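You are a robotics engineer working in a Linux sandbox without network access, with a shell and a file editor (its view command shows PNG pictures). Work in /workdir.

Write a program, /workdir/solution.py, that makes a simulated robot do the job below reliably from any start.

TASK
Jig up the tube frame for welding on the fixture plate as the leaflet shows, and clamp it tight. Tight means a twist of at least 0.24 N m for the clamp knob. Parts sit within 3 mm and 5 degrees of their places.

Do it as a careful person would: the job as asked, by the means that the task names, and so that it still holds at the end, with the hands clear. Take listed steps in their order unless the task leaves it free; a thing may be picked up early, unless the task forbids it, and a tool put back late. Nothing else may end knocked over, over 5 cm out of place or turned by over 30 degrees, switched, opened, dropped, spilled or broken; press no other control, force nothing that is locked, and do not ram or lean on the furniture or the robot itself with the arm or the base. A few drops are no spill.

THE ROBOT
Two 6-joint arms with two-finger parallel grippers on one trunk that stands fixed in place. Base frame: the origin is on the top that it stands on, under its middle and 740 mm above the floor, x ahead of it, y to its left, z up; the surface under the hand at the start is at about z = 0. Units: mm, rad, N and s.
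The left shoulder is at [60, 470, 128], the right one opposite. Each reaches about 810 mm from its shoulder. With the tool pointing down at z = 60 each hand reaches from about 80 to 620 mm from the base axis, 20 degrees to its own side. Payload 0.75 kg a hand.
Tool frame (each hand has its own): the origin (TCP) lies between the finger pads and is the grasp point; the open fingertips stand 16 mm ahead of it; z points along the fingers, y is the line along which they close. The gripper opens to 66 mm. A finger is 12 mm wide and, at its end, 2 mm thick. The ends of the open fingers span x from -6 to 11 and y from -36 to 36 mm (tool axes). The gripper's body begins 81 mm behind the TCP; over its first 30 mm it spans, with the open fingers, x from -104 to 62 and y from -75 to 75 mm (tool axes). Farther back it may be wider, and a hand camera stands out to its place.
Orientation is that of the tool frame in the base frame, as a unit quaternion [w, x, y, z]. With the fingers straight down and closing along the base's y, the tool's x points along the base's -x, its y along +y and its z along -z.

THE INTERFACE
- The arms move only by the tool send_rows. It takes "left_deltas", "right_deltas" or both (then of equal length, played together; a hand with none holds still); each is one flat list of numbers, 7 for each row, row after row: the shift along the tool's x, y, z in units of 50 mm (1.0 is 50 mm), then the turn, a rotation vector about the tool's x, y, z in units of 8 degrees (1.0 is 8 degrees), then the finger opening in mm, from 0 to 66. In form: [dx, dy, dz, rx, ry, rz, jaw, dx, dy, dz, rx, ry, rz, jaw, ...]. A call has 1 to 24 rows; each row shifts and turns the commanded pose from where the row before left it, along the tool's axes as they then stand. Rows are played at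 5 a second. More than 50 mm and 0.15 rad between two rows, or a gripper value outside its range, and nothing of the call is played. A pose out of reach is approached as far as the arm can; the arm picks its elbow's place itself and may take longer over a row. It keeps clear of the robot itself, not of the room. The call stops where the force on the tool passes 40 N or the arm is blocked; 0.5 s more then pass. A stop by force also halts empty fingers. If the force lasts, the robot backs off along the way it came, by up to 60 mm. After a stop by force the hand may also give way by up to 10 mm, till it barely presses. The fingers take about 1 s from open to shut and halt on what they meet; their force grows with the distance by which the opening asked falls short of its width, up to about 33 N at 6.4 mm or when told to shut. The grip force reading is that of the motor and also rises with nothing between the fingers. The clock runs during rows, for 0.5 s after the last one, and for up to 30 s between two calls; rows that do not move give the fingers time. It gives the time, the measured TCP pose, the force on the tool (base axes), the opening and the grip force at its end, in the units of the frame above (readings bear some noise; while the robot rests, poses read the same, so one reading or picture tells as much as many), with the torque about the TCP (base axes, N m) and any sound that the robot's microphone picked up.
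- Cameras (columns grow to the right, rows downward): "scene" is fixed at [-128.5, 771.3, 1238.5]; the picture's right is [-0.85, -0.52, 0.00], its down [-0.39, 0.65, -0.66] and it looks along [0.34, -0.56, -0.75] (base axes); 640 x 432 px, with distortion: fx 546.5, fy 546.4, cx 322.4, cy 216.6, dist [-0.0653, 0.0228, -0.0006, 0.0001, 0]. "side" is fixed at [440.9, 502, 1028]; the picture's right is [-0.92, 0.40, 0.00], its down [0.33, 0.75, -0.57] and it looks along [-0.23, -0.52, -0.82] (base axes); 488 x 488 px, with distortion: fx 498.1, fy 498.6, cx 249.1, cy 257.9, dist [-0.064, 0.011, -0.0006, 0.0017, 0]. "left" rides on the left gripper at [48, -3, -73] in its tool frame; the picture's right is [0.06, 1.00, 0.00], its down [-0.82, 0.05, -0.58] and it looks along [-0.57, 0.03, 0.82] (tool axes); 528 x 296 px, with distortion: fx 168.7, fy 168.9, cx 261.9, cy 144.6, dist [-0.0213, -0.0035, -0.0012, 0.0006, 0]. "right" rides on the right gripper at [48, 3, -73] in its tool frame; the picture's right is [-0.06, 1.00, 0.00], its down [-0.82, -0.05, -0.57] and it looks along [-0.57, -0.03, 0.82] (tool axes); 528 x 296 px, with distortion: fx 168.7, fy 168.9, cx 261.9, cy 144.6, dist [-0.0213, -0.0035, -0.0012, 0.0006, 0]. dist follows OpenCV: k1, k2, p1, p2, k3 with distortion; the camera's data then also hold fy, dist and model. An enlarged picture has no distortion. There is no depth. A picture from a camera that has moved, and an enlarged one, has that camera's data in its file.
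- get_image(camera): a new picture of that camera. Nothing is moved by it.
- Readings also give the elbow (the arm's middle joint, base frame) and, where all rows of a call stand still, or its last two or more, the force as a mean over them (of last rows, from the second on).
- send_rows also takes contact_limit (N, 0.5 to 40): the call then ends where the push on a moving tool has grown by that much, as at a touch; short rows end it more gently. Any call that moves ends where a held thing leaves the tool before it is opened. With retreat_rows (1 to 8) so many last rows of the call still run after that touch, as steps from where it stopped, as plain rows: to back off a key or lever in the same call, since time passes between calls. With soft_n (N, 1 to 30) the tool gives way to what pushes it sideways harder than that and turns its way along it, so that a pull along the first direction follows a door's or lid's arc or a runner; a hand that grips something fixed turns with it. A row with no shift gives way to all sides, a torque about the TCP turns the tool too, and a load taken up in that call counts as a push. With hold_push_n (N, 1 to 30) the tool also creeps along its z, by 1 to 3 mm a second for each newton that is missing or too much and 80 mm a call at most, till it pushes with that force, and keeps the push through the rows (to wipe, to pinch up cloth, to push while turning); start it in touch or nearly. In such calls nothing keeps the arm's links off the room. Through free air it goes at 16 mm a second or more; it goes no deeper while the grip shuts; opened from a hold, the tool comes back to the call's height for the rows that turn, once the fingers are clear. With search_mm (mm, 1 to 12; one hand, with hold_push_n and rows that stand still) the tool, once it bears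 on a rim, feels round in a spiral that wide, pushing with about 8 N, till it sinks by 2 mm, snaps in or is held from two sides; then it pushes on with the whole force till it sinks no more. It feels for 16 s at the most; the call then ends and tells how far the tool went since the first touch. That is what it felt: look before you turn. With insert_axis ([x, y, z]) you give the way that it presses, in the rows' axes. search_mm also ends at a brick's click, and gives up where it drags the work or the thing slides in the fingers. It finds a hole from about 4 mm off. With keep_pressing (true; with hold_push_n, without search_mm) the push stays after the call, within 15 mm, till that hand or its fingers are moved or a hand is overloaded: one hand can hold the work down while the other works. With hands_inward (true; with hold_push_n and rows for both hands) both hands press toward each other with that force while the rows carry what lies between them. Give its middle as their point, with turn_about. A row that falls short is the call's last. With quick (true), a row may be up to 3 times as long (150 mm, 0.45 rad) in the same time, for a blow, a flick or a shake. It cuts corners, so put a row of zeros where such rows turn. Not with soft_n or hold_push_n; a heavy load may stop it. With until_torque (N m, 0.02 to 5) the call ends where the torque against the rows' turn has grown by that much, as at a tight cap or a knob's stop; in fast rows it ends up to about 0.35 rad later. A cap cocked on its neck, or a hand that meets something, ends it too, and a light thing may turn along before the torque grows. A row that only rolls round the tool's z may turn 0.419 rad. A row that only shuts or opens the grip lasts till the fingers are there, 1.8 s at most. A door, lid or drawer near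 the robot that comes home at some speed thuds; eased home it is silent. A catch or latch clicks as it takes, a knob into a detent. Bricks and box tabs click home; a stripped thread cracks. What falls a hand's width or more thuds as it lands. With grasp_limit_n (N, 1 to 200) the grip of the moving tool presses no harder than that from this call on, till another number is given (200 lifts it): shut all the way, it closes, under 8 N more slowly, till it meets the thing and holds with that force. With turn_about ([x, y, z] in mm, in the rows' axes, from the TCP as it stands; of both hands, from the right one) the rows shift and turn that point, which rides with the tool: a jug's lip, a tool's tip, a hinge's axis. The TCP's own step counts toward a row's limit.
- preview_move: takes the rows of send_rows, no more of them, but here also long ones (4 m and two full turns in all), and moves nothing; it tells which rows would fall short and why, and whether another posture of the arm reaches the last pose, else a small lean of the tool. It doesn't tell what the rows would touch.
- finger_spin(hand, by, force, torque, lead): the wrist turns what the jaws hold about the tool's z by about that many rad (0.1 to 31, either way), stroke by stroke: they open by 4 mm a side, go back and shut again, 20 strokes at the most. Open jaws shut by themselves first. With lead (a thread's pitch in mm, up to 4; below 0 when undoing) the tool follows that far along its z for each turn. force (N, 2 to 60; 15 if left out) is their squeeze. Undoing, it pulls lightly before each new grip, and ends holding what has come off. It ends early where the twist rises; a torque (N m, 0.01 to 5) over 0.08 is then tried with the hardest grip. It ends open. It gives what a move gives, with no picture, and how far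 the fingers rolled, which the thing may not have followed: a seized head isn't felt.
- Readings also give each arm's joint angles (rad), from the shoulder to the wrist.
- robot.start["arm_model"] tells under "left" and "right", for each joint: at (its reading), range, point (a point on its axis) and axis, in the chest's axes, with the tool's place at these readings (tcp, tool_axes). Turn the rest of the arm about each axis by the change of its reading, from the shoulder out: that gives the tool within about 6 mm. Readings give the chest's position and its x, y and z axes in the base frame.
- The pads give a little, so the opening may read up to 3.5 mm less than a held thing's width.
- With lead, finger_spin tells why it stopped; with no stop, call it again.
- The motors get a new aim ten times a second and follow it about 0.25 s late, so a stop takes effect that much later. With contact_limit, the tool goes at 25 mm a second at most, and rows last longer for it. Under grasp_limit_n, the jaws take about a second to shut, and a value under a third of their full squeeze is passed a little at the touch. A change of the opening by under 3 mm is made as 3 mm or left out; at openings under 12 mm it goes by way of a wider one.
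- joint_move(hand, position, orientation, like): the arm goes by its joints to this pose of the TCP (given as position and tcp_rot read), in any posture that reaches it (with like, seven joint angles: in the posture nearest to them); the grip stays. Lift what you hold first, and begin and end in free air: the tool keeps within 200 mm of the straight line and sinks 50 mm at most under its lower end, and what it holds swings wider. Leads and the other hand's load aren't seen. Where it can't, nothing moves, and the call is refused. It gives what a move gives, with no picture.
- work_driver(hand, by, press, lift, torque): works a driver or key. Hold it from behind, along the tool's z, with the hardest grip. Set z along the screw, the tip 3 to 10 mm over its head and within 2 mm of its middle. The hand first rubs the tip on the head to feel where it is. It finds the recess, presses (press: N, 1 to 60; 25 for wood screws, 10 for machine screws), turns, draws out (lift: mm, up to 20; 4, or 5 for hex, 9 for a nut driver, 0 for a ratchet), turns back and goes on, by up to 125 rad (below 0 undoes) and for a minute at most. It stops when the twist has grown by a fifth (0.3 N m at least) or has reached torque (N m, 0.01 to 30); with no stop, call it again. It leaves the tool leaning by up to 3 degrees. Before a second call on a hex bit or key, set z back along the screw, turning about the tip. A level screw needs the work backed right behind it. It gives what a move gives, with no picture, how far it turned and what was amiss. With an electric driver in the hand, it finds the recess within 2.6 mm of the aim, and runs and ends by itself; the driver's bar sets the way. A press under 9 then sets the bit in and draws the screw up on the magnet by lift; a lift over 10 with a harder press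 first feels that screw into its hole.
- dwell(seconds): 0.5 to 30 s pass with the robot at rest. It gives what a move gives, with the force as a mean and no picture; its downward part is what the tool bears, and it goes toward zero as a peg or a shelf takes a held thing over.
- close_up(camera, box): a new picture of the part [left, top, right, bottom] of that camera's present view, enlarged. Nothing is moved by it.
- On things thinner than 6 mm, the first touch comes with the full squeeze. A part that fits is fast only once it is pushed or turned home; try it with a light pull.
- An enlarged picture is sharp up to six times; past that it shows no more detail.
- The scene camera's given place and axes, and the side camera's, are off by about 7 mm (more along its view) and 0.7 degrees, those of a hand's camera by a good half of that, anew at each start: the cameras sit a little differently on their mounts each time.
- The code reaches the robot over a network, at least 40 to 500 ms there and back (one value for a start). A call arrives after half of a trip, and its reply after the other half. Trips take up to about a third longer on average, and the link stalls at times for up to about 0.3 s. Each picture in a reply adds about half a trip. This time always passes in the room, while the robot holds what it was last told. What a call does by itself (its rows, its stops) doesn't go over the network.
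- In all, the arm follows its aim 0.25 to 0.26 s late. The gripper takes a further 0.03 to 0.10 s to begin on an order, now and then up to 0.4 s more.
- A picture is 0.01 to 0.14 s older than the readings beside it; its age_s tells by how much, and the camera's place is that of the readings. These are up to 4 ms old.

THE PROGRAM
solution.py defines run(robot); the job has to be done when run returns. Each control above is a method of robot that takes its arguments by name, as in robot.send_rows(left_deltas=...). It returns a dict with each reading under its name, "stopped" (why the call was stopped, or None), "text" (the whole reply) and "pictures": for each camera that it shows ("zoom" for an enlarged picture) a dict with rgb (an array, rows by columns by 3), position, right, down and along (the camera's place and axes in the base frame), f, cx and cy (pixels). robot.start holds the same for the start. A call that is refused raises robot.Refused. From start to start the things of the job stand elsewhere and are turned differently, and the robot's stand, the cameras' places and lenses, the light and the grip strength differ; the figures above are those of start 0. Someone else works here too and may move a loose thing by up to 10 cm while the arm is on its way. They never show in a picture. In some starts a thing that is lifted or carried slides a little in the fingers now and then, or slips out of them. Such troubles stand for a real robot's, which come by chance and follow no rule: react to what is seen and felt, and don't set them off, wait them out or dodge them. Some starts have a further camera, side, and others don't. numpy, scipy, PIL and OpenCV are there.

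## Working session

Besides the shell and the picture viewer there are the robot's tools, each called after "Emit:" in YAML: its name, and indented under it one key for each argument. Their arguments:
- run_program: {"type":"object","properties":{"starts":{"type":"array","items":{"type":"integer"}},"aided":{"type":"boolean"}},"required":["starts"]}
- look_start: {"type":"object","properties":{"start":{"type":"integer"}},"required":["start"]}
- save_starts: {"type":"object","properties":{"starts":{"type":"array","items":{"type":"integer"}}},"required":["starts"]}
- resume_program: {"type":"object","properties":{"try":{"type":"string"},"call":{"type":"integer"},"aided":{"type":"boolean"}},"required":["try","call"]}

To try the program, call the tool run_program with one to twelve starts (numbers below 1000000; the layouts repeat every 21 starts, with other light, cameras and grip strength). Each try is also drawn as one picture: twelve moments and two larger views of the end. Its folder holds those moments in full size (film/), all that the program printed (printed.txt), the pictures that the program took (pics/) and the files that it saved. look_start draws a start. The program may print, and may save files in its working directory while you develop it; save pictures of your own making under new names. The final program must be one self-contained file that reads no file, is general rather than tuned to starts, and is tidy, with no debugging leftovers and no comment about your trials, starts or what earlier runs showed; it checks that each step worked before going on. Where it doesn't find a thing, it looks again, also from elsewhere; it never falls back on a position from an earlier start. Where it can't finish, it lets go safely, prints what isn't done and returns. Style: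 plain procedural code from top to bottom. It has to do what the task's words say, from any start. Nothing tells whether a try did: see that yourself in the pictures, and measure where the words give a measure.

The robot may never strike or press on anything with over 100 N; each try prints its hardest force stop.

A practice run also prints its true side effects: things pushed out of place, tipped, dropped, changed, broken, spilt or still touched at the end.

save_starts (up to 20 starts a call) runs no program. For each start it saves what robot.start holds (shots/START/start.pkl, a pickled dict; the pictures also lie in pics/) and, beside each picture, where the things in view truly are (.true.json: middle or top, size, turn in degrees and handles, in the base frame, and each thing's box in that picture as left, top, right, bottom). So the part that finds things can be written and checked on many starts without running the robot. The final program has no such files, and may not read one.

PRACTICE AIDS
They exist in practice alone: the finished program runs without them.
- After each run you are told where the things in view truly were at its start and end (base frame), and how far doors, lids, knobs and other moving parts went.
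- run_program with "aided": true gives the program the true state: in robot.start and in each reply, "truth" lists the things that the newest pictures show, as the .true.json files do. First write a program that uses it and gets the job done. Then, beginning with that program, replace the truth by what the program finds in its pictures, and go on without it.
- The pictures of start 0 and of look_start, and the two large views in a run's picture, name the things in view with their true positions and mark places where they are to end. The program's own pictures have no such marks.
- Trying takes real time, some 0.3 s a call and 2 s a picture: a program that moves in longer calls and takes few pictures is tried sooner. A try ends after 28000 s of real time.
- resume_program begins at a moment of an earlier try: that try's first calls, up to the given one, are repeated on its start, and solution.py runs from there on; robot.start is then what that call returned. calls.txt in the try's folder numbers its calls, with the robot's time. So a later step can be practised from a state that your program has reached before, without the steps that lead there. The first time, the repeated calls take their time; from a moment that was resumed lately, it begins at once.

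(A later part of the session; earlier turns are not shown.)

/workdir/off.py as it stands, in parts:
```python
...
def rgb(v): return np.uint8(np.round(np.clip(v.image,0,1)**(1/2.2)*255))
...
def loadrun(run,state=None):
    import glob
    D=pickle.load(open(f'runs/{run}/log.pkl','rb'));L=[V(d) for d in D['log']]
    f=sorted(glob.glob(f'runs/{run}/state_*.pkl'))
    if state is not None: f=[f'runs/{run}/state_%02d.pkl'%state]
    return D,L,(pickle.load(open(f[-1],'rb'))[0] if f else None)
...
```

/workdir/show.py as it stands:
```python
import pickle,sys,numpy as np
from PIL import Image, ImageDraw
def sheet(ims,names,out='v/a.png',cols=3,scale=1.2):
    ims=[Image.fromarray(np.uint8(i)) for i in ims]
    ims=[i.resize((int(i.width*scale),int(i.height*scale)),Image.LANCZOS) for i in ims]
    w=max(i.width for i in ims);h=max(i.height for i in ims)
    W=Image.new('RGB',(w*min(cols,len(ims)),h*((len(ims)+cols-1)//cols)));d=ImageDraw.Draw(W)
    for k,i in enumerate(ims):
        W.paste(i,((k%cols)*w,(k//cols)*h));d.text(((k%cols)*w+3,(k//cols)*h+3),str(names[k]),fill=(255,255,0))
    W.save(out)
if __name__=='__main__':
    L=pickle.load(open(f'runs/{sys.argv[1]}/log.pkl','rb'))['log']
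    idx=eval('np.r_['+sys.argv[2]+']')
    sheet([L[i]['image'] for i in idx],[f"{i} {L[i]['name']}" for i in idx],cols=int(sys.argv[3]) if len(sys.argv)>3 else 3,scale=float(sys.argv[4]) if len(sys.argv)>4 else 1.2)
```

```bash
cd /workdir && cat src/f_hand.py
```

```text
# ---------------------------------------------------------------- keeping clear

PAD = np.array([3.5, 0.0, 8.0])


def hand_points(gap):
    """Points on the outside of the gripper, in the tool's frame."""
    levels = [(-2 - 20 * share, 11 + 14 * share, 2 + 22 * share, 16 - 61 * share) for share in np.linspace(0, 1, 9)]
    finger = np.array([(x, gap / 2 + y, z) for back, front, thick, z in levels + [(-25, 29, 26, -62)]
                       for x in np.linspace(back, front, 4) for y in (0, thick)])
    body = np.array([(37, 30, -81), (-37, 30, -81), (20, 75, -81), (-20, 75, -81), (28, 52, -81), (-28, 52, -81),
                     (62, 12, -81), (55, 12, -62), (-70, 22, -95), (-104, 22, -95), (-104, 22, -150)])
    half = np.r_[finger, body]
    return np.r_[half, half * [1, -1, 1]]


def part_points(kind):
    """Points on the outside of a part, in its own frame."""
    length, width, _ = SIZES[kind]
    return np.array(list(itertools.product(np.linspace(-length, length, int(length / 6) + 1), (-width, 0, width),
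                                           (0, -HEIGHTS[kind]))))


def clearance(job, points, skip=None):
    """How far these points of the base frame stay from the bench, the wall and all known things."""
    least = min(points[:, 2].min() + 5, points[:, 1].min() - job.right.wall - 6)
    for other in job.loose + job.placed + [job.plate]:
        if other is not skip:
            local = carry(inverse(other.pose), points)
            for solid in SHAPES[other.kind].solids:
                least = min(least, (local @ solid[:, :3].T + solid[:, 3]).max(1).min())
    return least


def room_for_fingers(job, kind, tool, skip=None):
    """The room that the hand has round a part, and the opening that gives it."""
    width = 2 * SIZES[kind][1]
    return max((min(clearance(job, np.concatenate([carry(shift(z=lift) @ tool, hand_points(width + spare))
                                                   for lift in (0, 8)]), skip), spare / 2 - 1.5, 4), width + spare)
               for spare in (20, 14, 10, 7))


def held_pose(arm):
    return where(arm) @ arm.grip


def travel(job, arm, goal, jaw=None):
    """Go to a pose by a way that is high enough for the hand and what it holds."""
    start = where(arm)
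    points = hand_points(max(arm.gap, jaw or 0))
    if arm.held:
        points = np.r_[points, carry(arm.grip, part_points(arm.held.kind))]
    for height in np.arange(min(start[2, 3], goal[2, 3]), max(200, start[2, 3] + 1), 10):
        first, last = [shift(z=max(0, height - end[2, 3])) @ end for end in (start, goal)]
        swept = np.concatenate([carry(step, points) for step in steps_to(first, last, 15)])
        if clearance(job, swept[swept[:, 1] > job.right.wall + 50]) > 32:
            break
    corners = [first] * int(first[2, 3] > start[2, 3] + 3)
    corners += [step for step in steps_to(first, last, 50)[:-1] if angles_for(arm, step) is None]
    corners += [last] * int(last[2, 3] > goal[2, 3] + 3)
    move(arm, *[within_reach(arm, corner) for corner in corners], goal, jaw=jaw, rest=2)


def take_turn(job, arm):
    """Send the other arm home, so that this one has the bench to itself."""
    other = job.left if arm is job.right else job.right
    if np.linalg.norm(miss(HOME[other.name], where(other))[:3]) > 30:
        travel(job, other, HOME[other.name])


# ---------------------------------------------------------------- looking for parts

def survey(job, arm, point, yaw):
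    """A view of the strip of the bench through a point, or None where the arm cannot take it."""
    for pitch, height in itertools.product((10, 0, -10, -20), (270, 210)):
        goal = vantage(arm, (*point, 0), yaw, pitch, height)
        if goal is not None:
            take_turn(job, arm)
            travel(job, arm, goal, OPEN)
            return look(arm)
    return None


def find_wall(arm):
    for x in (430, 370, 490):
        move(arm, hand_pose((x, -450, 210), 0, 10), rest=2)
        wall = spot_wall(look(arm))
        if wall is not None:
            return wall
    raise Trouble("the wall on the right was not found")


def find(job, kind, near):
    """The loose part of this kind that is nearest to a point; where none is known, the bench is searched."""
    for name, point, yaw in [(None, None, None)] + sorted(STRIPS, key=lambda strip: np.hypot(*(strip[1] - near[:2]))):
        if name:
            view = survey(job, getattr(job, name), point, yaw)
            if view:
                note(job, view, np.array(point), 330)
        parts = [part for part in job.loose if part.kind == kind and part.score > 0]
        if parts:
            return min(parts, key=lambda part: np.linalg.norm(part.pose[:2, 3] - near[:2]) - 1000 * min(part.score, 0.8))
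    raise Trouble("no %s was found" % kind)


def outline(kind, place):
    return carry(place, part_points(kind))


def level_moves(along, across, yaws):
    return [shift(x, y) @ turn(z=yaw) for x in range(-along, along + 1) for y in range(-across, across + 1) for yaw in yaws]


def socket(kind, place):
    """What hides the pin or the shaft of a part that stands in a hole."""
    return thing("socket", place @ shift(z=-SHOULDERS[kind] - 1.5))


def examine(job, arm, part):
    """Look at a part from where the hand is and measure its pose. Gives whether it was there."""
    others = [other for other in job.loose if other is not part] + job.placed + [job.plate, socket(part.kind, part.pose)]
    wide = look(arm)
    found = spot(wide, part.kind, part.pose[:3, 3], 25, job.placed + [job.plate], part.pose[2, 3])
    if not found:
        job.loose = [other for other in job.loose if other is not part]
        note(job, wide, part.pose[:3, 3], 160)
        return False
    start = found[0].pose
    points = outline(part.kind, start)
    distances = np.linalg.norm(points - wide.pose[:3, 3], axis=1)
    views = [look_at(arm, points[distances < distances.min() + 45], 12)] + [wide] * (part.kind not in ROUND)
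    yaws = {"stop": [0], "knob": range(0, 60, 6)}.get(part.kind, (-2, -1, 0, 1, 2))
    along, across = {"stop": (6, 6), "knob": (11, 11)}.get(part.kind, (24, 6))
    start = search_shift(views, part.kind, start, level_moves(along, across, yaws), others)
    fit = fit_pose(views, part.kind, start, np.array([3, 3, 0.3, 0.01, 0.01, 0.01 if part.kind == "stop" else 3]), others)
    DEBUG("examine", part.kind, fit, views)
    part.pose, part.score = (fit.pose, 1.0) if fit.share > 0.35 else (part.pose, 0.0)
    return part.score > 0


# ---------------------------------------------------------------- picking up

SHOULDERS = {"stop": 20, "fence": 13, "long tube": 25, "short tube": 25, "strap": 10, "knob": 27}
HEIGHTS = {"stop": 34, "fence": 27, "long tube": 25, "short tube": 25, "strap": 10, "knob": 68}

# How far under a part's top the middle of the pads goes, and the grips to try: place along the part and pitch.
DEPTHS = {"stop": 9.5, "fence": 3, "long tube": 7, "short tube": 7.5, "strap": 0.5, "knob": 7}
GRIPS = {"stop": [(0, 0), (0, 12), (0, 20)], "knob": [(0, -35), (0, -42), (0, -48), (0, 18), (0, 26)],
         "fence": [(10, 0), (0, 0), (16, 0), (-10, 0), (-16, 0), (10, 20), (0, -20)],
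         "long tube": [(0, 0), (10, 0), (-10, 0), (0, 20), (0, -20), (22, 0), (-22, 0), (22, 15), (-22, -15),
                       (34, 0), (-34, 0), (34, 20), (-34, -20), (46, 20), (-46, -20)],
         "short tube": [(18, 0), (8, 10), (0, 0), (-15, 0), (0, -20), (28, 0), (18, 20), (-28, 0), (-18, -20)],
         "strap": [(0, 0), (15, 0), (-15, 0), (0, 20), (0, -20), (35, 0), (-35, 0), (30, 20), (-30, -20)]}


SHALLOW = 6


def grasp_of(kind, offset, pitch, yaw=0, rise=0):
    """The tool's pose in the part's frame."""
    lower = PAD[2] * (np.cos(np.radians(pitch)) - 1) + 7 * abs(np.sin(np.radians(pitch)))
    return turn(z=yaw) @ hand_pose((-offset, 0, lower + rise - DEPTHS[kind]), 0, pitch) @ shift(*-PAD)


def comfortable(arm, goal, spare=SPARE):
    return -goal[2, 2] > 0.5 and abs(facing(goal)) < 150 and all(
        angles_for(arm, shift(z=lift) @ goal, spare) is not None for lift in (0, 40))


def plan_grasp(job, arm, part, goal, like=None):
    """Choose how to hold a part so that it can be both taken and set down at the goal; where a pose of the tool is
    given, with the tool turned much like that. Gives the grasp, the opening and the goal, turned to suit; or None."""
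    spare = SPARE if like is None else SPARE / 3
    if part.kind in ROUND:
        turns = [yaw - heading(part.pose) for yaw in (90, 120, 60, -90, -60, -120, 30, 0, -30, 145, -145)]
    else:
        turns = sorted((0, 180), key=lambda yaw: abs(wrap(heading(part.pose) + yaw - 30)))
    best, best_room = None, 0.2
    rises = (0, SHALLOW) if part.kind in TUBES else (0,)
    for rise, (offset, pitch), yaw in itertools.product(rises, GRIPS[part.kind], turns):
        grasp = grasp_of(part.kind, offset, pitch, yaw, rise)
        if like is not None and np.trace((inverse(like) @ part.pose @ grasp)[:3, :3]) < 1 + 2 * np.cos(np.radians(25)):
            continue
        room, opening = room_for_fingers(job, part.kind, part.pose @ grasp, part)
        if room > best_room + 0.3 and comfortable(arm, part.pose @ grasp, spare):
            ends = [goal @ turn(z=end) for end in range(0, 360, 30 if part.kind in ROUND else 180)]
            for end in sorted(ends, key=lambda end: abs(facing(end @ grasp) - 0.9 * facing(part.pose @ grasp))):
                least = min(room, 3 + room_for_fingers(job, part.kind, end @ grasp, part)[0])
                if least > max(best_room + 0.3, min(room, 3) - 0.01) and comfortable(arm, end @ grasp, spare):
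                    best, best_room = (grasp, opening, end), least
        if best_room >= 4:
            break
    return best


def viewpoint(arm, kind, place, grasp):
    """A pose above a grasp from which the camera sees the whole part."""
    tool = place @ grasp
    level = shift(*place[:3, 3]) @ turn(z=facing(tool))
    goal = shift(z=50 + 0.25 * SIZES[kind][0]) @ tool
    camera = carry(inverse(level) @ goal, arm.mount[:3, 3])
    first_seen = camera[0] + camera[2] * np.tan(np.radians(3) - np.arcsin(-level[:3, 0] @ goal[:3, 2]))
    for share in (1, 0.5, 0):
        back = shift(*level[:3, 0] * share * min(0, -SIZES[kind][0] - 5 - first_seen)) @ goal
        if angles_for(arm, back) is not None:
            return back
    return within_reach(arm, goal)


def reach_down(arm, tool, height):
    """Come down on a grasp from a height above it, and make up what friction holds back."""
    move(arm, shift(z=height) @ tool, pace=12, rest=2)
    if np.linalg.norm(miss(tool, where(arm))[:2]) > 1.3:
        move(arm, shift(z=height - 4) @ tool, pace=12, rest=2)
    move(arm, tool, pace=8, rest=2, learn=False)
    for _ in range(3):
        short = miss(where(arm), tool)[2]
        if short < 1.2 or arm.push > 12:
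            break
        play(arm, [shift(z=-min(short, 4)) @ arm.aim] * 3)
    if miss(where(arm), tool)[2] > 3.5:
        raise Trouble("something is in the way of the fingers")


def pick_up(job, arm, part, goal):
    """Take a part so that it can be set down at the goal. Gives the goal, turned to suit the grip."""
    take_turn(job, arm)
    arm.trim = np.eye(4)
    plan = plan_grasp(job, arm, part, goal)
    for _ in range(3):
        if plan is None:
            raise Trouble("there is no room to take the " + part.kind)
        tool = part.pose @ plan[0]
        travel(job, arm, viewpoint(arm, part.kind, part.pose, plan[0]), max(plan[1], 44))
        if not examine(job, arm, part):
            raise Trouble("the %s is not where it was" % part.kind)
        plan = plan_grasp(job, arm, part, goal, like=tool)
        if plan:
            break
        plan = plan_grasp(job, arm, part, goal)
    else:
        raise Trouble("the %s could not be measured" % part.kind)
    grasp, opening, end = plan
    move(arm, shift(z=DEPTHS[part.kind] + 24) @ part.pose @ grasp, jaw=opening, rest=0)
    reach_down(arm, part.pose @ grasp, DEPTHS[part.kind] + 16)
    before = miss(part.pose @ grasp, where(arm))
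    play(arm, [arm.aim], jaw=0)
    if abs(arm.gap - 2 * SIZES[part.kind][1] + 1) > 3:
        raise Trouble("the fingers missed the " + part.kind)
    job.loose = [other for other in job.loose if other is not part]
    off = six_of(inverse(where(arm)) @ part.pose @ grasp)
    arm.held, arm.grip = part, nudge(off * [1, 0, 1, 0, 1, 0]) @ inverse(grasp)
    DEBUG("grasp", part.kind, before[:3], off * [1, 1, 1, 57, 57, 57], arm.gap, "pitch %.0f yaw %.0f" % (np.degrees(np.arccos(-grasp[2, 2])), facing(where(arm))))
    feel_grip(arm, lifted=False)
    move(arm, shift(z=LIFTS[part.kind]) @ where(arm), pace=6, rest=0)
    if part.kind in ROUND:
        return end
    arm.grip = arm.grip @ inverse(end) @ goal
    return goal


LIFTS = {"stop": 20, "fence": 20, "long tube": 12, "short tube": 12, "strap": 12, "knob": 50}


def feel_grip(arm, lifted=True):
    """Measure how the held part lies in the fingers, also where it has slid since it was lifted. Gives the view."""
    kind, start = arm.held.kind, held_pose(arm)
    view = look_at(arm, outline(kind, start), 10)
    pads = inverse(arm.grip) @ shift(*PAD)
    spread = np.array([0.4 if kind == "long tube" else 1.2, 1, 0.5, 0.2, 0.3, 0.3])
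    reaches = (2.5, 1.5, 1, 0.7, 0.6)
    fit = kept = slid = fit_pose([view], kind, start, spread, (), reaches, about=pads)
    if lifted:
        slides = [pads @ shift(x, 0, z) @ turn(y=pitch) @ inverse(pads) for x in np.arange(-6, 6.1, 1.5)
                  for z in np.arange(-4.5, 12.1, 1.5) for pitch in np.arange(-18, 18.1, 2 if kind == "stop" else 1)]
        slid = fit_pose([view], kind, search_shift([view], kind, start, slides, ()), spread * [4, 1, 8, 1, 20, 1], (),
                        reaches[1:], start, pads)
        fit = slid if slid.share > kept.share + 0.12 else kept
    LOG[-1]["grip"] = (kind, arm.grip, lifted)
    DEBUG("grip" if fit is kept else "SLID", kind, fit, [view], d6(inverse(pads) @ inverse(start) @ fit.pose @ pads), "/ %.2f %.2f" % (kept.share, slid.share))
    arm.grip = inverse(where(arm)) @ fit.pose
    return view


# ---------------------------------------------------------------- setting down

def trim_to_plate(job, arm, part):
    """Correct what is left of the arm's error by the holes that the camera sees from here."""
    view = look(arm, (80, 0, 448, 206))
    others = job.placed + job.loose + [part]
    fit = fit_pose([view], "plate", job.plate.pose, np.array([1, 1, 0.7, 0.15, 0.15, 0.2]), others, (2, 1.5, 1, 0.7, 0.5))
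    DEBUG("trim", "plate", fit, [view], d6(inverse(job.plate.pose) @ fit.pose))
    if fit.count > 25 and fit.share > 0.6:
        arm.trim = job.plate.pose @ inverse(fit.pose) @ arm.trim


def off_seat(arm, goal):
    """How far the ends of the held part's underside are from their places, in the goal's frame."""
    kind = arm.held.kind
    ends = np.array([(side * SIZES[kind][0] * (kind not in ROUND), 0, -HEIGHTS[kind]) for side in (-1, 1)])
    return carry(inverse(goal) @ held_pose(arm), ends) - ends


def bring(arm, goal, **options):
    """Bring the held part to a pose. Gives how far it stays above that."""
    move(arm, goal @ inverse(arm.grip), rest=2, **options)
    DEBUG("bring", arm.held.kind, off_seat(arm, goal).ravel(), arm.push)
    return miss(where(arm), goal @ inverse(arm.grip))[2]


def wiggle(arm, goal):
    """Stir the held part under a light push. Gives how far it then stays above a pose."""
    middle = arm.aim
    pivot = shift(*held_pose(arm)[:3, 3])
    twist = 0 if arm.held.kind in ROUND else 0.6
    play(arm, [shift(radius * np.cos(k * np.pi / 3), radius * np.sin(k * np.pi / 3))
               @ pivot @ turn(z=twist * np.sin(k * np.pi / 2)) @ inverse(pivot) @ middle
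               for radius in (2, 3.5) for k in range(6)] + [middle] * 2)
    DEBUG("wiggle", arm.held.kind, off_seat(arm, goal).ravel(), arm.push)
    return miss(where(arm), goal @ inverse(arm.grip))[2]


def way_in(job, step, goal):
    """The poses through which a part goes to its seat, from the last one in free air on."""
    end = shift(SIZES[step.kind][0], 0, -HEIGHTS[step.kind])
    poses = [goal @ shift(x, y, z) @ end @ turn(z=skew) @ turn(y=tilt) @ inverse(end) for x, y, z, tilt, skew in step.way]
    if step.kind == "knob":
        poses[:2] = [shift(*miss(strap_at(job, goal).pose, goal)[:2]) @ above for above in poses[:2]]
    return poses


def strap_at(job, place):
    return min((part for part in job.placed if part.kind == "strap"), key=lambda part: np.linalg.norm(miss(part.pose, place)[:2]))


def seat(job, arm, step, goal):
    """Carry the held part to its place on the plate and push it home."""
    kind = arm.held.kind
    travel(job, arm, shift(z=28) @ way_in(job, step, goal)[0] @ inverse(arm.grip))
    for aside in ((0, 0), (0, 0), (0, 0), (0, 1), (0, -1), (1, 0), (-1, 0), (0, 0)):
        bring(arm, shift(z=10) @ way_in(job, step, goal)[0], pace=15)
        trim_to_plate(job, arm, thing(kind, held_pose(arm)))
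        view = feel_grip(arm)
        if kind == "knob":
            strap = strap_at(job, goal)
            fit = fit_pose([view], "strap", strap.pose, np.array([2, 2, 0.1, 0.01, 0.01, 1]), [thing(kind, held_pose(arm))])
            DEBUG("strap", kind, fit, [view], d6(inverse(strap.pose) @ fit.pose))
            strap.pose = fit.pose
        hover, *stages = [shift(*aside) @ stage for stage in way_in(job, step, goal)]
        for again in range(3):
            if again:
                bring(arm, shift(z=12) @ hover, pace=15, learn=False)
            bring(arm, hover, pace=5)
            if np.abs(off_seat(arm, hover)[:, :2] * [0.5 if kind in TUBES else 1, 1]).max() < 1.1:
                break
        if all(bring(arm, stage, pace=4, learn=False) < room or kind != "knob" and wiggle(arm, stage) < room
               for stage, room in zip(stages, [2.5] * (len(stages) - 1) + [PUSH + 2])):
            return
    raise Trouble("the %s does not go into its place" % kind)


def let_go(job, arm):
    """Take the push off, open the fingers and draw them up."""
    kind, arm.held = arm.held.kind, None
    start = where(arm)
    move(arm, start, rest=0)
    play(arm, [arm.aim], jaw=min(room_for_fingers(job, kind, start)[1], 2 * SIZES[kind][1] + 14))
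    move(arm, shift(z=DEPTHS[kind] + 16) @ start, pace=8, rest=0)


def measure(job, arm, kind, place):
    """Fit a part that is expected at this place on the plate."""
    view = look_at(arm, outline(kind, place), 12)
    others = [other for other in job.placed if other.kind != "knob" or kind != "knob"] + [socket(kind, place)]
    if kind == "knob":
        moves = [shift(z=z) @ level for level in level_moves(2, 2, range(0, 60, 6)) for z in (-2, -1, 0)]
    else:
        moves = level_moves(15 if kind == "strap" else 6, 6, (-2, -1, 0, 1, 2))
    spread = np.array([2, 2, 0.2 if kind in TUBES else 2, 1, 1, 0.01 if kind == "stop" else 3])
    fit = fit_pose([view], kind, search_shift([view], kind, place, moves, others), spread, others)
    DEBUG("measure", kind, fit, [view], d6(inverse(place) @ fit.pose), carry(inverse(job.plate.pose), fit.pose[:3, 3]))
    return fit


def sits(job, arm, kind, goal, grasp):
    """The measured pose of a part that is seen to lie in its place, else None."""
    arm.trim = np.eye(4)
    move(arm, viewpoint(arm, kind, goal, grasp), jaw=max(arm.jaw, 44), rest=2)
    trim_to_plate(job, arm, thing(kind, goal))
    fit = measure(job, arm, kind, goal)
    off = six_of(inverse(goal) @ fit.pose)
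    if fit.share > 0.35 and (np.abs(off[:3]) < [4.5 if kind in TUBES else 2.5, 2.3, 3]).all():
        return shift(*fit.pose[:2, 3], goal[2, 3]) @ turn(z=heading(fit.pose))
    return None


# ---------------------------------------------------------------- tightening

KNOB_SEATED = 61.7
TIGHT = 0.42
STROKE = 2.75


def roll(arm, by, step, **options):
    """Turn the wrist alone, by so many rad in steps. Gives whether a rising twist ended it."""
    count = int(np.ceil(abs(by) / step))
    aims = [arm.aim @ turn(z=np.degrees(by * (k + 1) / count)) for k in range(count)]
    return bool(play(arm, aims + aims[-1:] * 3, **options)["stopped"])


def tighten(job, arm, knob):
    """Screw a knob down stroke by stroke, until its collar is on the strap and it takes the full twist."""
    x, y = knob.pose[:2, 3] - arm.points[0][:2]
    upright = hand_pose(knob.pose[:3, 3] + [0, 0, 1.5], np.degrees(np.arctan2(y, x)))
    move(arm, shift(z=30) @ upright, jaw=50)
    reach_down(arm, upright, 18)
    try:
        for _ in range(14):
            roll(arm, -STROKE - arm.angles[5], 0.41)
            knob.pose = shift(*measure(job, arm, "knob", knob.pose).pose[:3, 3])
            play(arm, [shift(z=np.clip(1.5 - miss(where(arm), knob.pose)[2], -3, 3)) @ arm.aim] * 2)
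            play(arm, [arm.aim], jaw=0)
            firm = knob.pose[2, 3] < PLATE_TOP + KNOB_SEATED + 2.5
            if roll(arm, 2 * STROKE - 1, 0.1 if firm else 0.4, until_torque=0.15):
                while arm.twist < TIGHT and arm.angles[5] < STROKE:
                    roll(arm, 0.06 if arm.twist > 0.15 else 0.15, 0.15)
                    DEBUG("twist", "knob", float(arm.angles[5]), "%.2f" % arm.twist, arm.gap)
            tight = arm.twist >= TIGHT
            play(arm, [arm.aim], jaw=50)
            if tight and firm:
                return
        raise Trouble("the knob does not get tight")
    finally:
        play(arm, [arm.aim], jaw=50)
        play(arm, [shift(z=lift) @ arm.aim for lift in (15, 30, 45)])
        roll(arm, -arm.angles[5] or 0.01, 0.41)
        anchor(arm)
```

```bash
cd /workdir && cat src/f_lost.py src/g_job.py; echo ------; cat dev_common.py; echo -----; cat exp6.py; echo ----; cat exp7.py; echo ----; cat exp11.py; echo; cat build.sh ed.py
```

```text
# ---------------------------------------------------------------- looking for a part that may lie in any pose

def skin_of(solids, count=240):
    """Points spread over the outside of some solids, each with the normal there times its share of the area."""
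    random, rows = np.random.default_rng(0), []
    for solid in solids:
        corners = HalfspaceIntersection(solid, middle_of(solid)).intersections
        hull = ConvexHull(corners)
        a, b, c = corners[hull.simplices].transpose(1, 0, 2)
        rows += list(zip(a, b, c, hull.equations[:, :3], np.linalg.norm(np.cross(b - a, c - a), axis=1) / 2))
    a, b, c, normals, areas = map(np.array, zip(*rows))
    chosen = np.searchsorted(np.cumsum(areas), (np.arange(count) + 0.5) * areas.sum() / count)
    mix = random.dirichlet((1, 1, 1), count)
    return mix[:, :1] * a[chosen] + mix[:, 1:2] * b[chosen] + mix[:, 2:] * c[chosen], normals[chosen] * areas.sum() / count


def look_round(job, part):
    """Views of a part from three sides."""
    point = part.pose[:3, 3]
    arm, views = job.right if point[1] < 50 else job.left, []
    take_turn(job, arm)
    arm.trim = np.eye(4)
    yaws = [0] * (part.kind in ROUND) + [wrap(heading(part.pose) + 60, 180) + 30 - back for back in (0, 180)] + [0, 90, -90]
    for yaw, (pitch, aside) in itertools.product(yaws, ((22, 0), (-15, 70), (-15, -70), (5, 90), (5, -90), (0, 0))):
        goal = vantage(arm, carry(shift(*point) @ turn(z=yaw), [0, aside, 0]), yaw, pitch, 225 - point[2])
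        if goal is not None and len(views) < 3 and abs(yaw) < 150 and all(
                np.linalg.norm(miss(goal @ arm.mount, view.pose)[:3]) > 75 for view in views):
            travel(job, arm, goal, OPEN)
            views.append(look_at(arm, point + (SIZES[part.kind][0] + 50) * circle(1, 0, count=8)[:, :3]))
    return views


# ---------------------------------------------------------------- the job

PUSH = 2.5


def straight_down(*heights):
    return [(0, 0, z, 0, 0) for z in heights + (-PUSH,)]


# The ways into the seats. Each row gives the place of the part's leading end along, across and above its seat (mm),
# then the part's tilt and turn about that end (degrees). A tube passes one obstacle at a time and leans on it to
# gain room for the next; a knob first goes through the hole of its strap.
PINNED, LAID_ON, SCREWED = straight_down(16.5, 9, 2), straight_down(2.5), straight_down(37, 31.5, 22, 12, 3)
BETWEEN_FENCES = [(-4, -2, 19, 8, 0), (-4, -2, 10, 8, 0), (-4, -0.3, 10, 8, -1.2), (-4, -0.3, 2, 8, -1.2),
                  (3, 0.5, 2, 8, 0.8), (2.5, 0.5, 1, 0, 0.8), (0, 0, -PUSH, 0, 0)]
AT_FENCE = [(-3, 2.5, 28, 6, 0), (-3, 2.5, 16, 6, 0), (2, 2.5, 16, 6, 0), (1.5, 2.5, 14, 0, 0), (0, 2.5, 6, 0, 0),
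            (0, -2.5, 2, 0, 0), (0, -2, -PUSH, 0, 0)]
BETWEEN_STOPS = [(-3, 2.2, 28, 6, 2), (-3, 2.2, 16, 6, 2), (2, 2.2, 16, 6, 2), (1.5, 2.2, 14, 0, 2), (0, 0, 6, 0, 0),
                 (0, 0, -PUSH, 0, 0)]

# The leaflet's steps: each part with the place of its top on the plate, its turn and its way in.
STEPS = [SimpleNamespace(kind=kind, place=shift(x, y, z) @ turn(z=yaw), way=way) for kind, x, y, z, yaw, way in [
    ("stop", 100, 75, 20, 0, PINNED), ("stop", -100, 75, 20, 0, PINNED), ("stop", -50, 25, 20, 0, PINNED),
    ("stop", 50, -25, 20, 0, PINNED), ("stop", 100, -75, 20, 0, PINNED), ("stop", -100, -75, 20, 0, PINNED),
    ("fence", 0, 125, 13, 0, PINNED), ("fence", 0, -125, 13, 0, PINNED),
    ("long tube", 75, 0, 25, -90, BETWEEN_FENCES), ("long tube", -75, 0, 25, 90, BETWEEN_FENCES),
    ("short tube", 0, -100, 25, 0, AT_FENCE), ("short tube", 0, 0, 25, 0, BETWEEN_STOPS),
    ("short tube", 0, 100, 25, 180, AT_FENCE),
    ("strap", 0, 75, 35, 0, LAID_ON), ("strap", 0, -75, 35, 0, LAID_ON),
    ("knob", 0, 75, 68, 0, SCREWED), ("knob", 0, -75, 68, 0, SCREWED)]]


def free_spot(job, part):
    """A clear place on the bench that both arms reach."""
    places = [shift(x, y, HEIGHTS[part.kind]) for y in range(-10, 61, 10) for x in range(190, 331, 20)]
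    points = part_points(part.kind)
    for place in sorted(places, key=lambda place: -min(
            clearance(job, carry(place, points[points[:, 2] == 0]) + [0, 0, -15], part) , 30)
            + 0.02 * np.hypot(place[0, 3] - 260, 3 * place[1, 3])):
        if all(comfortable(arm, place @ grasp_of(part.kind, 18, 0)) for arm in (job.left, job.right)):
            return place
    raise Trouble("there is no free place to hand the %s over" % part.kind)


def hand_over(job, part):
    """The left arm lays a part down where the right one reaches it."""
    arm = job.left
    goal = pick_up(job, arm, part, free_spot(job, part))
    travel(job, arm, goal @ shift(z=25) @ inverse(arm.grip))
    bring(arm, goal @ shift(z=4), pace=10)
    bring(arm, goal @ shift(z=-3), pace=4, learn=False)
    part.pose = shift(*held_pose(arm)[:2, 3], HEIGHTS[part.kind]) @ turn(z=heading(held_pose(arm)))
    let_go(job, arm)
    job.loose.append(part)


def back_off(job):
    """Let go of whatever is held and lift both hands."""
    for arm in (job.right, job.left):
        arm.held = None
        if where(arm)[2, 3] < 140:
            play(arm, [arm.aim], jaw=min(OPEN, arm.gap + 10) if arm.gap > 5 else 0)
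            move(arm, within_reach(arm, shift(z=30) @ where(arm)), pace=10)
            anchor(arm)


def put_in_place(job, step):
    kind, goal = step.kind, job.plate.pose @ step.place
    arm, near = job.right, goal[:3, 3]
    for _ in range(4):
        try:
            part = find(job, kind, near)
            near = part.pose[:3, 3]
            if plan_grasp(job, arm, part, goal) is None:
                hand_over(job, part)
            end = pick_up(job, arm, part, goal)
            seat(job, arm, step, end)
            grasp = inverse(arm.grip)
            DEBUG("seated", kind, d6(inverse(end) @ held_pose(arm)))
            let_go(job, arm)
            part.pose = sits(job, arm, kind, end, grasp)
            if part.pose is not None:
                job.placed.append(part)
                return part
            print("does not sit"); raise Halt
        except Trouble as trouble:
            print("%s: %s" % (kind, str(trouble)[:60]))
            ON_TROUBLE(job, kind, trouble)
            back_off(job)
    raise Trouble("the %s could not be put in place" % kind)


def set_up(robot):
    job = SimpleNamespace(left=make_arm(robot, "left"), right=make_arm(robot, "right"), placed=[], loose=[])
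    for arm in (job.left, job.right):
        anchor(arm)
    move(job.left, HOME["left"])
    job.plate = find_plate(job.right)
    for arm in (job.right, job.left):
        take_turn(job, arm)
        calibrate(arm, job.plate)
        if arm is job.right:
            arm.wall = find_wall(arm)
        for name, point, yaw in STRIPS[:6]:
            view = name == arm.name and survey(job, arm, point, yaw)
            if view:
                note(job, view, np.array(point), 330)
    return job
------


import pickle, time
np.set_printoptions(suppress=True, linewidth=200, precision=2)
LOG = []; CALLS = []; TAG = ['']
def d6(T): return six_of(T)*[1,1,1,57.3,57.3,57.3]
KIND={'round stop':'stop','fence bar':'fence','clamp strap':'strap','clamp knob':'knob','long tube':'long tube','short tube':'short tube'}
def truth_things(T):
    T=T['things'] if isinstance(T,dict) else T
    return [thing(KIND[t['name']],shift(*t['centre'][:2],t['foot_top_z'][1])@turn(z=t['yaw']+(90 if t['name']=='fence bar' else 0))) for t in T if t['name'] in KIND]
def keep(name, view, **k):
    d = dict(vars(view)); d['image'] = np.round(view.image**(1/2.2)*255).astype(np.uint8); d.update(k); d['name'] = name; d['call']=len(CALLS)
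    LOG.append(d)
_play, _look = play, look
def play(arm, aims, jaw=None, **o):
    try: r = _play(arm, aims, jaw, **o)
    except Trouble as t:
        DEBUG('TROUBLE', arm.name, str(t)[:90], where(arm)[:3, 3], arm.gap, 'rows %d' % len(aims), np.array(arm.robot.last.get(arm.name+'_force',[0])), np.array(arm.robot.last.get(arm.name+'_moment',[0]))*10, arm.robot.said[:330].replace('\n',' ')); raise
    CALLS.append(dict(tag=TAG[0], arm=arm.name, aim=aims[-1], n=len(aims), angles=arm.angles, true=where(arm), o=o, lag=arm.lag.copy(), r={k: v for k, v in r.items() if k not in ('pictures', 'truth')}))
    return r
def look(arm, box=None):
    v = _look(arm, box); keep(TAG[0], v, arm=arm.name, tool=where(arm), truth=arm.robot.last.get('truth'), n=arm.robot.n); return v
EXTRA = {}
class Counting:
    def __init__(s, robot): s.r = robot; s.n = 0; s.start = robot.start; s.Refused = robot.Refused
    def __getattr__(s, name):
        def call(**k):
            s.n += 1
            s.last = getattr(s.r, name)(**k)
            if name=='send_rows': s.said = s.last['text']
            return s.last
        return call
def save_state(job, step):
    robot = job.right.robot
    for a in (job.left, job.right): a.robot = None
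    pickle.dump((job, robot.n), open('state_%02d.pkl' % step, 'wb'))
    for a in (job.left, job.right): a.robot = robot
    DEBUG('STATE', str(step), 'call %d' % robot.n)
def load_state(robot, run, step):
    job, robot.n = pickle.load(open('/workdir/runs/%s/state_%02d.pkl' % (run, step), 'rb'))
    for a in (job.left, job.right): a.robot = robot
    EXTRA.update(plate=job.plate.pose, right=job.right.calibration, left=job.left.calibration)
    return job
def run(robot):
    try:
        experiment(Counting(robot))
    except Halt: pass
    except Exception as e:
        import traceback; print('CRASH', traceback.format_exc()[-120:] if isinstance(e, Trouble) else traceback.format_exc()[-400:])
    finally:
        pickle.dump({'log': LOG, 'extra': robot.start, 'calls': CALLS, 'more': EXTRA}, open('log.pkl', 'wb'))
VERB = {'examine','grasp','grip','trim','lower','wiggle','seated','sits'}
NOTES = []
def DEBUG(tag, kind, *a):
    s = ''
    for x in a:
        if isinstance(x, SimpleNamespace): s += ' sh%.2f n%d' % (x.share, x.count); LOG[-1].setdefault('fits', []).append((kind, x.pose))
        elif isinstance(x, list): s += ' #%d' % (len(LOG) - 1)
        elif isinstance(x, np.ndarray): s += ' [' + ' '.join('%.1f' % e for e in x) + ']'
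        else: s += ' %.1f' % x if isinstance(x, float) else ' %s' % x
    NOTES.append('%d %s %s%s' % (len(CALLS), tag, kind, s))
    open('notes.txt', 'a').write(NOTES[-1] + '\n')

class Halt(BaseException): pass
HALT=[True]
def ON_TROUBLE(job, kind, trouble):
    DEBUG('FAIL', kind, str(trouble)[:80], 'call %d' % job.right.robot.n)
    slipped = 'slipped' in str(trouble)
    if slipped: save_state(job, 50)
    r = job.right.robot.close_up(camera='scene', box=[200, 70, 540, 300]); v = view_of(r['pictures']['zoom']); keep('scene ' + kind, v, truth=r.get('truth'))
    if slipped and HALT[0]: raise Halt

DROP={'on':None,'rng':np.random.default_rng(1)}
_play2=play
def play(arm, aims, jaw=None, **o):
    if DROP['on'] and arm.held and len(aims)>=7 and np.linalg.norm(aims[-1][:2,3]-aims[0][:2,3])>70 and DROP['on'](arm):
        i=int(DROP['rng'].integers(2,len(aims)-3));rows=[]
        for k,aim in enumerate(aims[:i+2][:24]):
            step=six_of(inverse(arm.aim)@aim);arm.aim=aim
            rows+=[*(step[:3]/50),*(np.degrees(step[3:])/8),0 if k<min(i,22) else arm.gap+12]
        take_reading(arm,arm.robot.send_rows(**{arm.name+'_deltas':[float(v) for v in rows]}))
        DEBUG('DROPPED',arm.held.kind,held_pose(arm)[:3,3])
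        return _play2(arm,[arm.aim]*2,0)
    return _play2(arm,aims,jaw,**o)
-----
def experiment(robot):
    sc=view_of(robot.start['pictures']['scene']);u=project(sc,[(640,-170,0)])[0]
    keep('leaflet',view_of(robot.close_up(camera='scene',box=[int(u[0]-60),int(u[1]-30),int(u[0]+60),int(u[1]+51)])['pictures']['zoom']))
    job=set_up(robot);EXTRA.update(plate=job.plate.pose,right=job.right.calibration,left=job.left.calibration)
    if len(job.loose)!=17: print(len(job.loose),'found')
    for k,step in enumerate(STEPS):
        save_state(job,k)
        TAG[0]=step.kind;part=put_in_place(job,step)
        if step.kind=='knob': tighten(job,job.right,part)
    take_turn(job,job.left);print('DONE')
----
def experiment(robot):
    run,k0=open('/workdir/resume.txt').read().split();k0=int(k0)
    job=load_state(robot,run,k0)
    for k,step in list(enumerate(STEPS))[k0:]:
        TAG[0]=step.kind;part=put_in_place(job,step)
        if step.kind=='knob': tighten(job,job.right,part)
    take_turn(job,job.left);print('DONE')
----
def experiment(robot):
    run,k0=open('/workdir/resume.txt').read().split();k0=int(k0)
    job=load_state(robot,run,k0);DROP['on']=lambda arm:True;DROP['rng']=np.random.default_rng(k0);cases=EXTRA['cases']=[]
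    import copy
    for k,step in list(enumerate(STEPS))[k0:]:
        arm=job.right;goal=job.plate.pose@step.place;kind=step.kind;TAG[0]=kind
        try:
            part=min((p for p in job.loose if p.kind==kind and p.score>0),key=lambda p:p.pose[1,3])
            if plan_grasp(job,arm,part,goal) is None: arm=job.left;hand_over(job,part)
            else: end=pick_up(job,arm,part,goal);travel(job,arm,shift(z=50)@end@inverse(arm.grip))
        except Trouble as t:
            if not arm.held: print(kind,t);back_off(job);continue
            near=held_pose(arm);back_off(job);robot.dwell(seconds=2);n0=len(LOG)
            for yaw in (0,90 if arm is job.right else -90): survey(job,arm,near[:2,3],yaw)
            T=robot.get_image(camera='scene').get('truth');T=(T['things'] if isinstance(T,dict) else T)+[t for v in LOG[n0:] for t in v['truth']]
            G=job.plate.pose@inverse(shift(300,-200,32))
            new=[t for t in T if KIND.get(t['name'])==kind and all(np.linalg.norm(carry(G,t['centre'])[:2]-p.pose[:2,3])>20 for p in job.loose+job.placed if p.kind==kind)]
            if not new: print(kind,'gone');continue
            t=new[0];P=G@shift(*t['centre'])@turn(z=t['yaw']+90*(kind=='fence'));n1=len(LOG)
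            look_round(job,thing(kind,P@shift(6,-5,0)))
            cases.append(dict(kind=kind,near=near,truth=t,coarse=list(range(n0,n1)),fine=list(range(n1,len(LOG))),loose=copy.deepcopy(job.loose),placed=copy.deepcopy(job.placed)))
            job.loose.append(thing(kind,P@shift(z=min(HEIGHTS[kind],30)/2),0))

#!/bin/bash
cat src/*.py dev_common.py $1 > solution.py
cat src/*.py > core.py
python3 -c "import ast;ast.parse(open('solution.py').read())"
def sub(f,a,b,n=1):
    s=open(f).read();assert s.count(a)>=1,(f,a);open(f,'w').write(s.replace(a,b) if n==0 else s.replace(a,b,n))
def cut(f,a,b,new):
    s=open(f).read();i=s.index(a);j=s.index(b,i+1) if b else len(s);open(f,'w').write(s[:i]+new+s[j:])
```

```bash
cd /workdir && cat off.py; ls runs | tail -30
```

```text
import pickle,sys,time
from core import *
from show import sheet
np.set_printoptions(suppress=True,linewidth=200,precision=2)
def V(d,old=False):
    v=SimpleNamespace(**d);v.image=(v.image.astype(np.float32)/255)**2.2
    if old: v.middle=v.middle-.5
    return v
def rgb(v): return np.uint8(np.round(np.clip(v.image,0,1)**(1/2.2)*255))
def d6(T): return six_of(T)*[1,1,1,57.3,57.3,57.3]
def draw(v,items,s=2,fingers=False):
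    im=cv2.resize(rgb(v),None,fx=s,fy=s,interpolation=cv2.INTER_CUBIC)
    if fingers:
        H,W=v.image.shape[:2];g=np.stack(np.meshgrid(np.arange(0,W,3),np.arange(0,H,3)),-1).reshape(-1,2)
        K=np.array([[v.focal[0],0,v.middle[0]],[0,v.focal[1],v.middle[1]],[0,0,1]])
        n=cv2.undistortPoints(g[:,None].astype(float),K,v.lens)[:,0]
        ok=visible(v,carry(v.pose,np.c_[n,np.ones(len(n))]*300),[])
        for u in g[~ok]: im[u[1]*s,u[0]*s]=(255,0,255)
    for pts,col in items:
        for u in (project(v,pts)+.5)*s-.5 if len(pts) else []:
            if np.isfinite(u).all() and abs(u).max()<1e4: cv2.circle(im,(int(u[0]*16),int(u[1]*16)),14,col,-1,cv2.LINE_AA,4)
    return im
def model(v,kind,T,others=(),col=(0,255,0)):
    return carry(T,edges_in_view(v,kind,T,others)[:,:3]),col
def calib007(run,verbose=False):
    D=pickle.load(open(f'runs/{run}/log.pkl','rb'));arm=make_arm(SimpleNamespace(start=D['extra']),'right')
    L=[V(d,True) for d in D['log'] if d['name']!='scene']
    v=locate_view(arm,L[0]);P=spot_plate(v);plate=thing('plate',shift(*P[:2,3],PLATE_TOP)@turn(z=heading(P)))
    sight_plate(arm,plate,v,P,doubt=3)
    for v in L[1:20]:
        t=time.time();locate_view(arm,v);ok=sight_plate(arm,plate,v,plate.pose,doubt=12)
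        if verbose: print(v.name,ok,d6(inverse(plate.pose)@v.pose@arm.sightings[-1][2]),round(time.time()-t,2))
    x,y,z,yaw=arm.calibration[STAND];plate.pose=inverse(nudge([x,y,0,0,0,yaw]))@plate.pose;arm.calibration[STAND]=[0,0,z,0]
    for v in L: locate_view(arm,v)
    return D,arm,plate,L
KIND={'round stop':'stop','fence bar':'fence','clamp strap':'strap','clamp knob':'knob','long tube':'long tube','short tube':'short tube'}
def truth_things(T):
    T=T['things'] if isinstance(T,dict) else T
    return [thing(KIND[t['name']],shift(*t['centre'][:2],t['foot_top_z'][1])@turn(z=t['yaw']+(90 if t['name']=='fence bar' else 0))) for t in T if t['name'] in KIND]
def load(run): return pickle.load(open(f'v/{run}.pkl','rb'))
def load010(s):
    D=pickle.load(open(f'runs/010_start{s}/log.pkl','rb'));arms={n:make_arm(SimpleNamespace(start=D['extra']),n) for n in ('right','left')}
    for n in arms: arms[n].calibration=D['more'][n].copy()
    x,y,z,yaw=arms['right'].calibration[STAND];G=inverse(nudge([x,y,0,0,0,yaw]));plate=thing('plate',G@D['more']['plate'])
    for a in arms.values(): a.trim=G
    L=[V(d) for d in D['log']]
    for v in L: locate_view(arms[v.arm],v)
    for n,a in arms.items():
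        c=[]
        for v in L:
            if v.arm==n and v.name[:3]=='cal':
                p=carry(plate.pose,[(x,y,0) for x in range(-75,76,50) for y in range(-100,101,50)]);p=p[visible(v,p,[])]
                if len(p): c+=list(np.log(sample(cv2.blur(v.image,(7,7)),project(v,p)[None])[0]))
        c=np.array(c);a.white=np.median(c-c[:,1:2],axis=0)
    for v in L: v.white=arms[v.arm].white
    return D,arms,plate,L,truth_things(D['extra']['truth'])
def loadrun(run,state=None):
    import glob
    D=pickle.load(open(f'runs/{run}/log.pkl','rb'));L=[V(d) for d in D['log']]
    f=sorted(glob.glob(f'runs/{run}/state_*.pkl'))
    if state is not None: f=[f'runs/{run}/state_%02d.pkl'%state]
    return D,L,(pickle.load(open(f[-1],'rb'))[0] if f else None)
def fits(L,idx,cols=3,scale=.5,s=2):
    sheet([draw(L[i],[model(L[i],a,T) for a,T in getattr(L[i],'fits',[])],s=s) for i in idx],[f'{i} {L[i].name} c{L[i].call}' for i in idx],cols=cols,scale=scale)
def track(L,name,near,tol=15):
    last=None
    for i,v in enumerate(L):
        for t in getattr(v,'truth',None) or []:
            if t['name']==name and np.hypot(t['centre'][0]-near[0],t['centre'][1]-near[1])<tol:
                c=(t['centre'],t['yaw'],t['tilt'])
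                if c!=last: print('#%d c%d'%(i,v.call),v.name,*c)
                last=c
def to_mine(job): return job.plate.pose@inverse(shift(300,-200,32))
018_start0
018_start1
018_start2
018_start3
018_start4
018_start5
019_start0
020_start1
020_start2
020_start3
020_start4
020_start5
020_start7
021_start10
021_start8
021_start9
022_start10
022_start11
022_start8
022_start9
023_start12
023_start13
023_start14
023_start15
023_start16
023_start17
023_start18
023_start19
024_start16
025_start12
```

```bash
cd /workdir && cat show.py && cat runs/025_start12/printed.txt | head -20 && cat > an20.py <<'E'
from off import *
D,L,job=loadrun('025_start12')
C=D['more']['cases']
for k,c in enumerate(C):
    t=c['truth'];print(k,c['kind'],c['near'][:3,3].round(),t['centre'],t['size'],t['yaw'],t.get('tilt'),t['foot_top_z'],c['coarse'],c['fine'])
print(C[0]['truth'])
idx=[c['fine'][0] for c in C if c['fine']]
sheet([rgb(L[i]) for i in idx],[str(i) for i in idx],cols=4,scale=0.7)
E
python3 an20.py
```

```text
import pickle,sys,numpy as np
from PIL import Image, ImageDraw
def sheet(ims,names,out='v/a.png',cols=3,scale=1.2):
    ims=[Image.fromarray(np.uint8(i)) for i in ims]
    ims=[i.resize((int(i.width*scale),int(i.height*scale)),Image.LANCZOS) for i in ims]
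    w=max(i.width for i in ims);h=max(i.height for i in ims)
    W=Image.new('RGB',(w*min(cols,len(ims)),h*((len(ims)+cols-1)//cols)));d=ImageDraw.Draw(W)
    for k,i in enumerate(ims):
        W.paste(i,((k%cols)*w,(k//cols)*h));d.text(((k%cols)*w+3,(k//cols)*h+3),str(names[k]),fill=(255,255,0))
    W.save(out)
if __name__=='__main__':
    L=pickle.load(open(f'runs/{sys.argv[1]}/log.pkl','rb'))['log']
    idx=eval('np.r_['+sys.argv[2]+']')
    sheet([L[i]['image'] for i in idx],[f"{i} {L[i]['name']}" for i in idx],cols=int(sys.argv[3]) if len(sys.argv)>3 else 3,scale=float(sys.argv[4]) if len(sys.argv)>4 else 1.2)
fence there is no room to take the fence
knob gone
0 stop [ 256. -174.  112.] [268.0, -213.0, 49.0] [24.0, 24.0, 34.0] -88.0 0 [32.0, 66.0] [3, 4] [5, 6, 7]
1 stop [ 415. -401.  108.] [405.0, -489.0, 32.0] [24.0, 24.0, 34.0] -84.0 90 [19.0, 45.0] [11, 12] [13, 14, 15]
2 stop [ 397. -416.  125.] [394.0, -451.0, 30.0] [24.0, 24.0, 34.0] -86.0 27 [9.0, 50.0] [19, 20] [21, 22, 23]
3 stop [ 359. -385.  121.] [435.0, -446.0, 37.0] [24.0, 24.0, 34.0] -87.0 0 [20.0, 54.0] [27, 28] [29, 30, 31]
4 fence [ 290. -262.  127.] [279.0, -345.0, 46.0] [24.0, 150.0, 27.0] -89.0 0 [32.0, 59.0] [35, 36] [37, 38, 39]
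5 long tube [ 381. -201.  124.] [354.0, -160.0, 45.0] [224.0, 25.0, 25.0] 79.0 0 [32.0, 57.0] [43, 44] [45, 46, 47]
6 long tube [265. -87. 127.] [300.0, 17.0, 13.0] [224.0, 25.0, 25.0] -24.0 180 [0.0, 25.0] [51, 52] [53, 54, 55]
7 short tube [243.  78. 100.] [250.0, 108.0, 13.0] [124.0, 25.0, 25.0] 5.0 0 [0.0, 25.0] [59, 60] [61, 62, 63]
8 short tube [298.  55.  94.] [332.0, 33.0, 13.0] [124.0, 25.0, 25.0] -24.0 90 [0.0, 25.0] [67, 68] [69, 70, 71]
9 short tube [208.  -9.  96.] [238.0, 56.0, 38.0] [124.0, 25.0, 25.0] 2.0 0 [25.0, 50.0] [75, 76] [77, 78, 79]
10 strap [ 332. -147.  111.] [362.0, -179.0, 62.0] [170.0, 22.0, 10.0] -146.0 0 [57.0, 67.0] [83, 84] [85, 86, 87]
11 strap [ 347. -213.  115.] [518.0, -161.0, 5.0] [170.0, 22.0, 10.0] -89.0 0 [0.0, 10.0] [91, 92] [93, 94, 95]
12 knob [ 305. -122.  151.] [297.0, -138.0, 45.0] [36.0, 36.0, 68.0] -60.0 76 [16.0, 74.0] [99, 100] [101, 102, 103]
{'name': 'round stop', 'centre': [268.0, -213.0, 49.0], 'size': [24.0, 24.0, 34.0], 'yaw': -88.0, 'tilt': 0, 'foot_top_z': [32.0, 66.0]}
```

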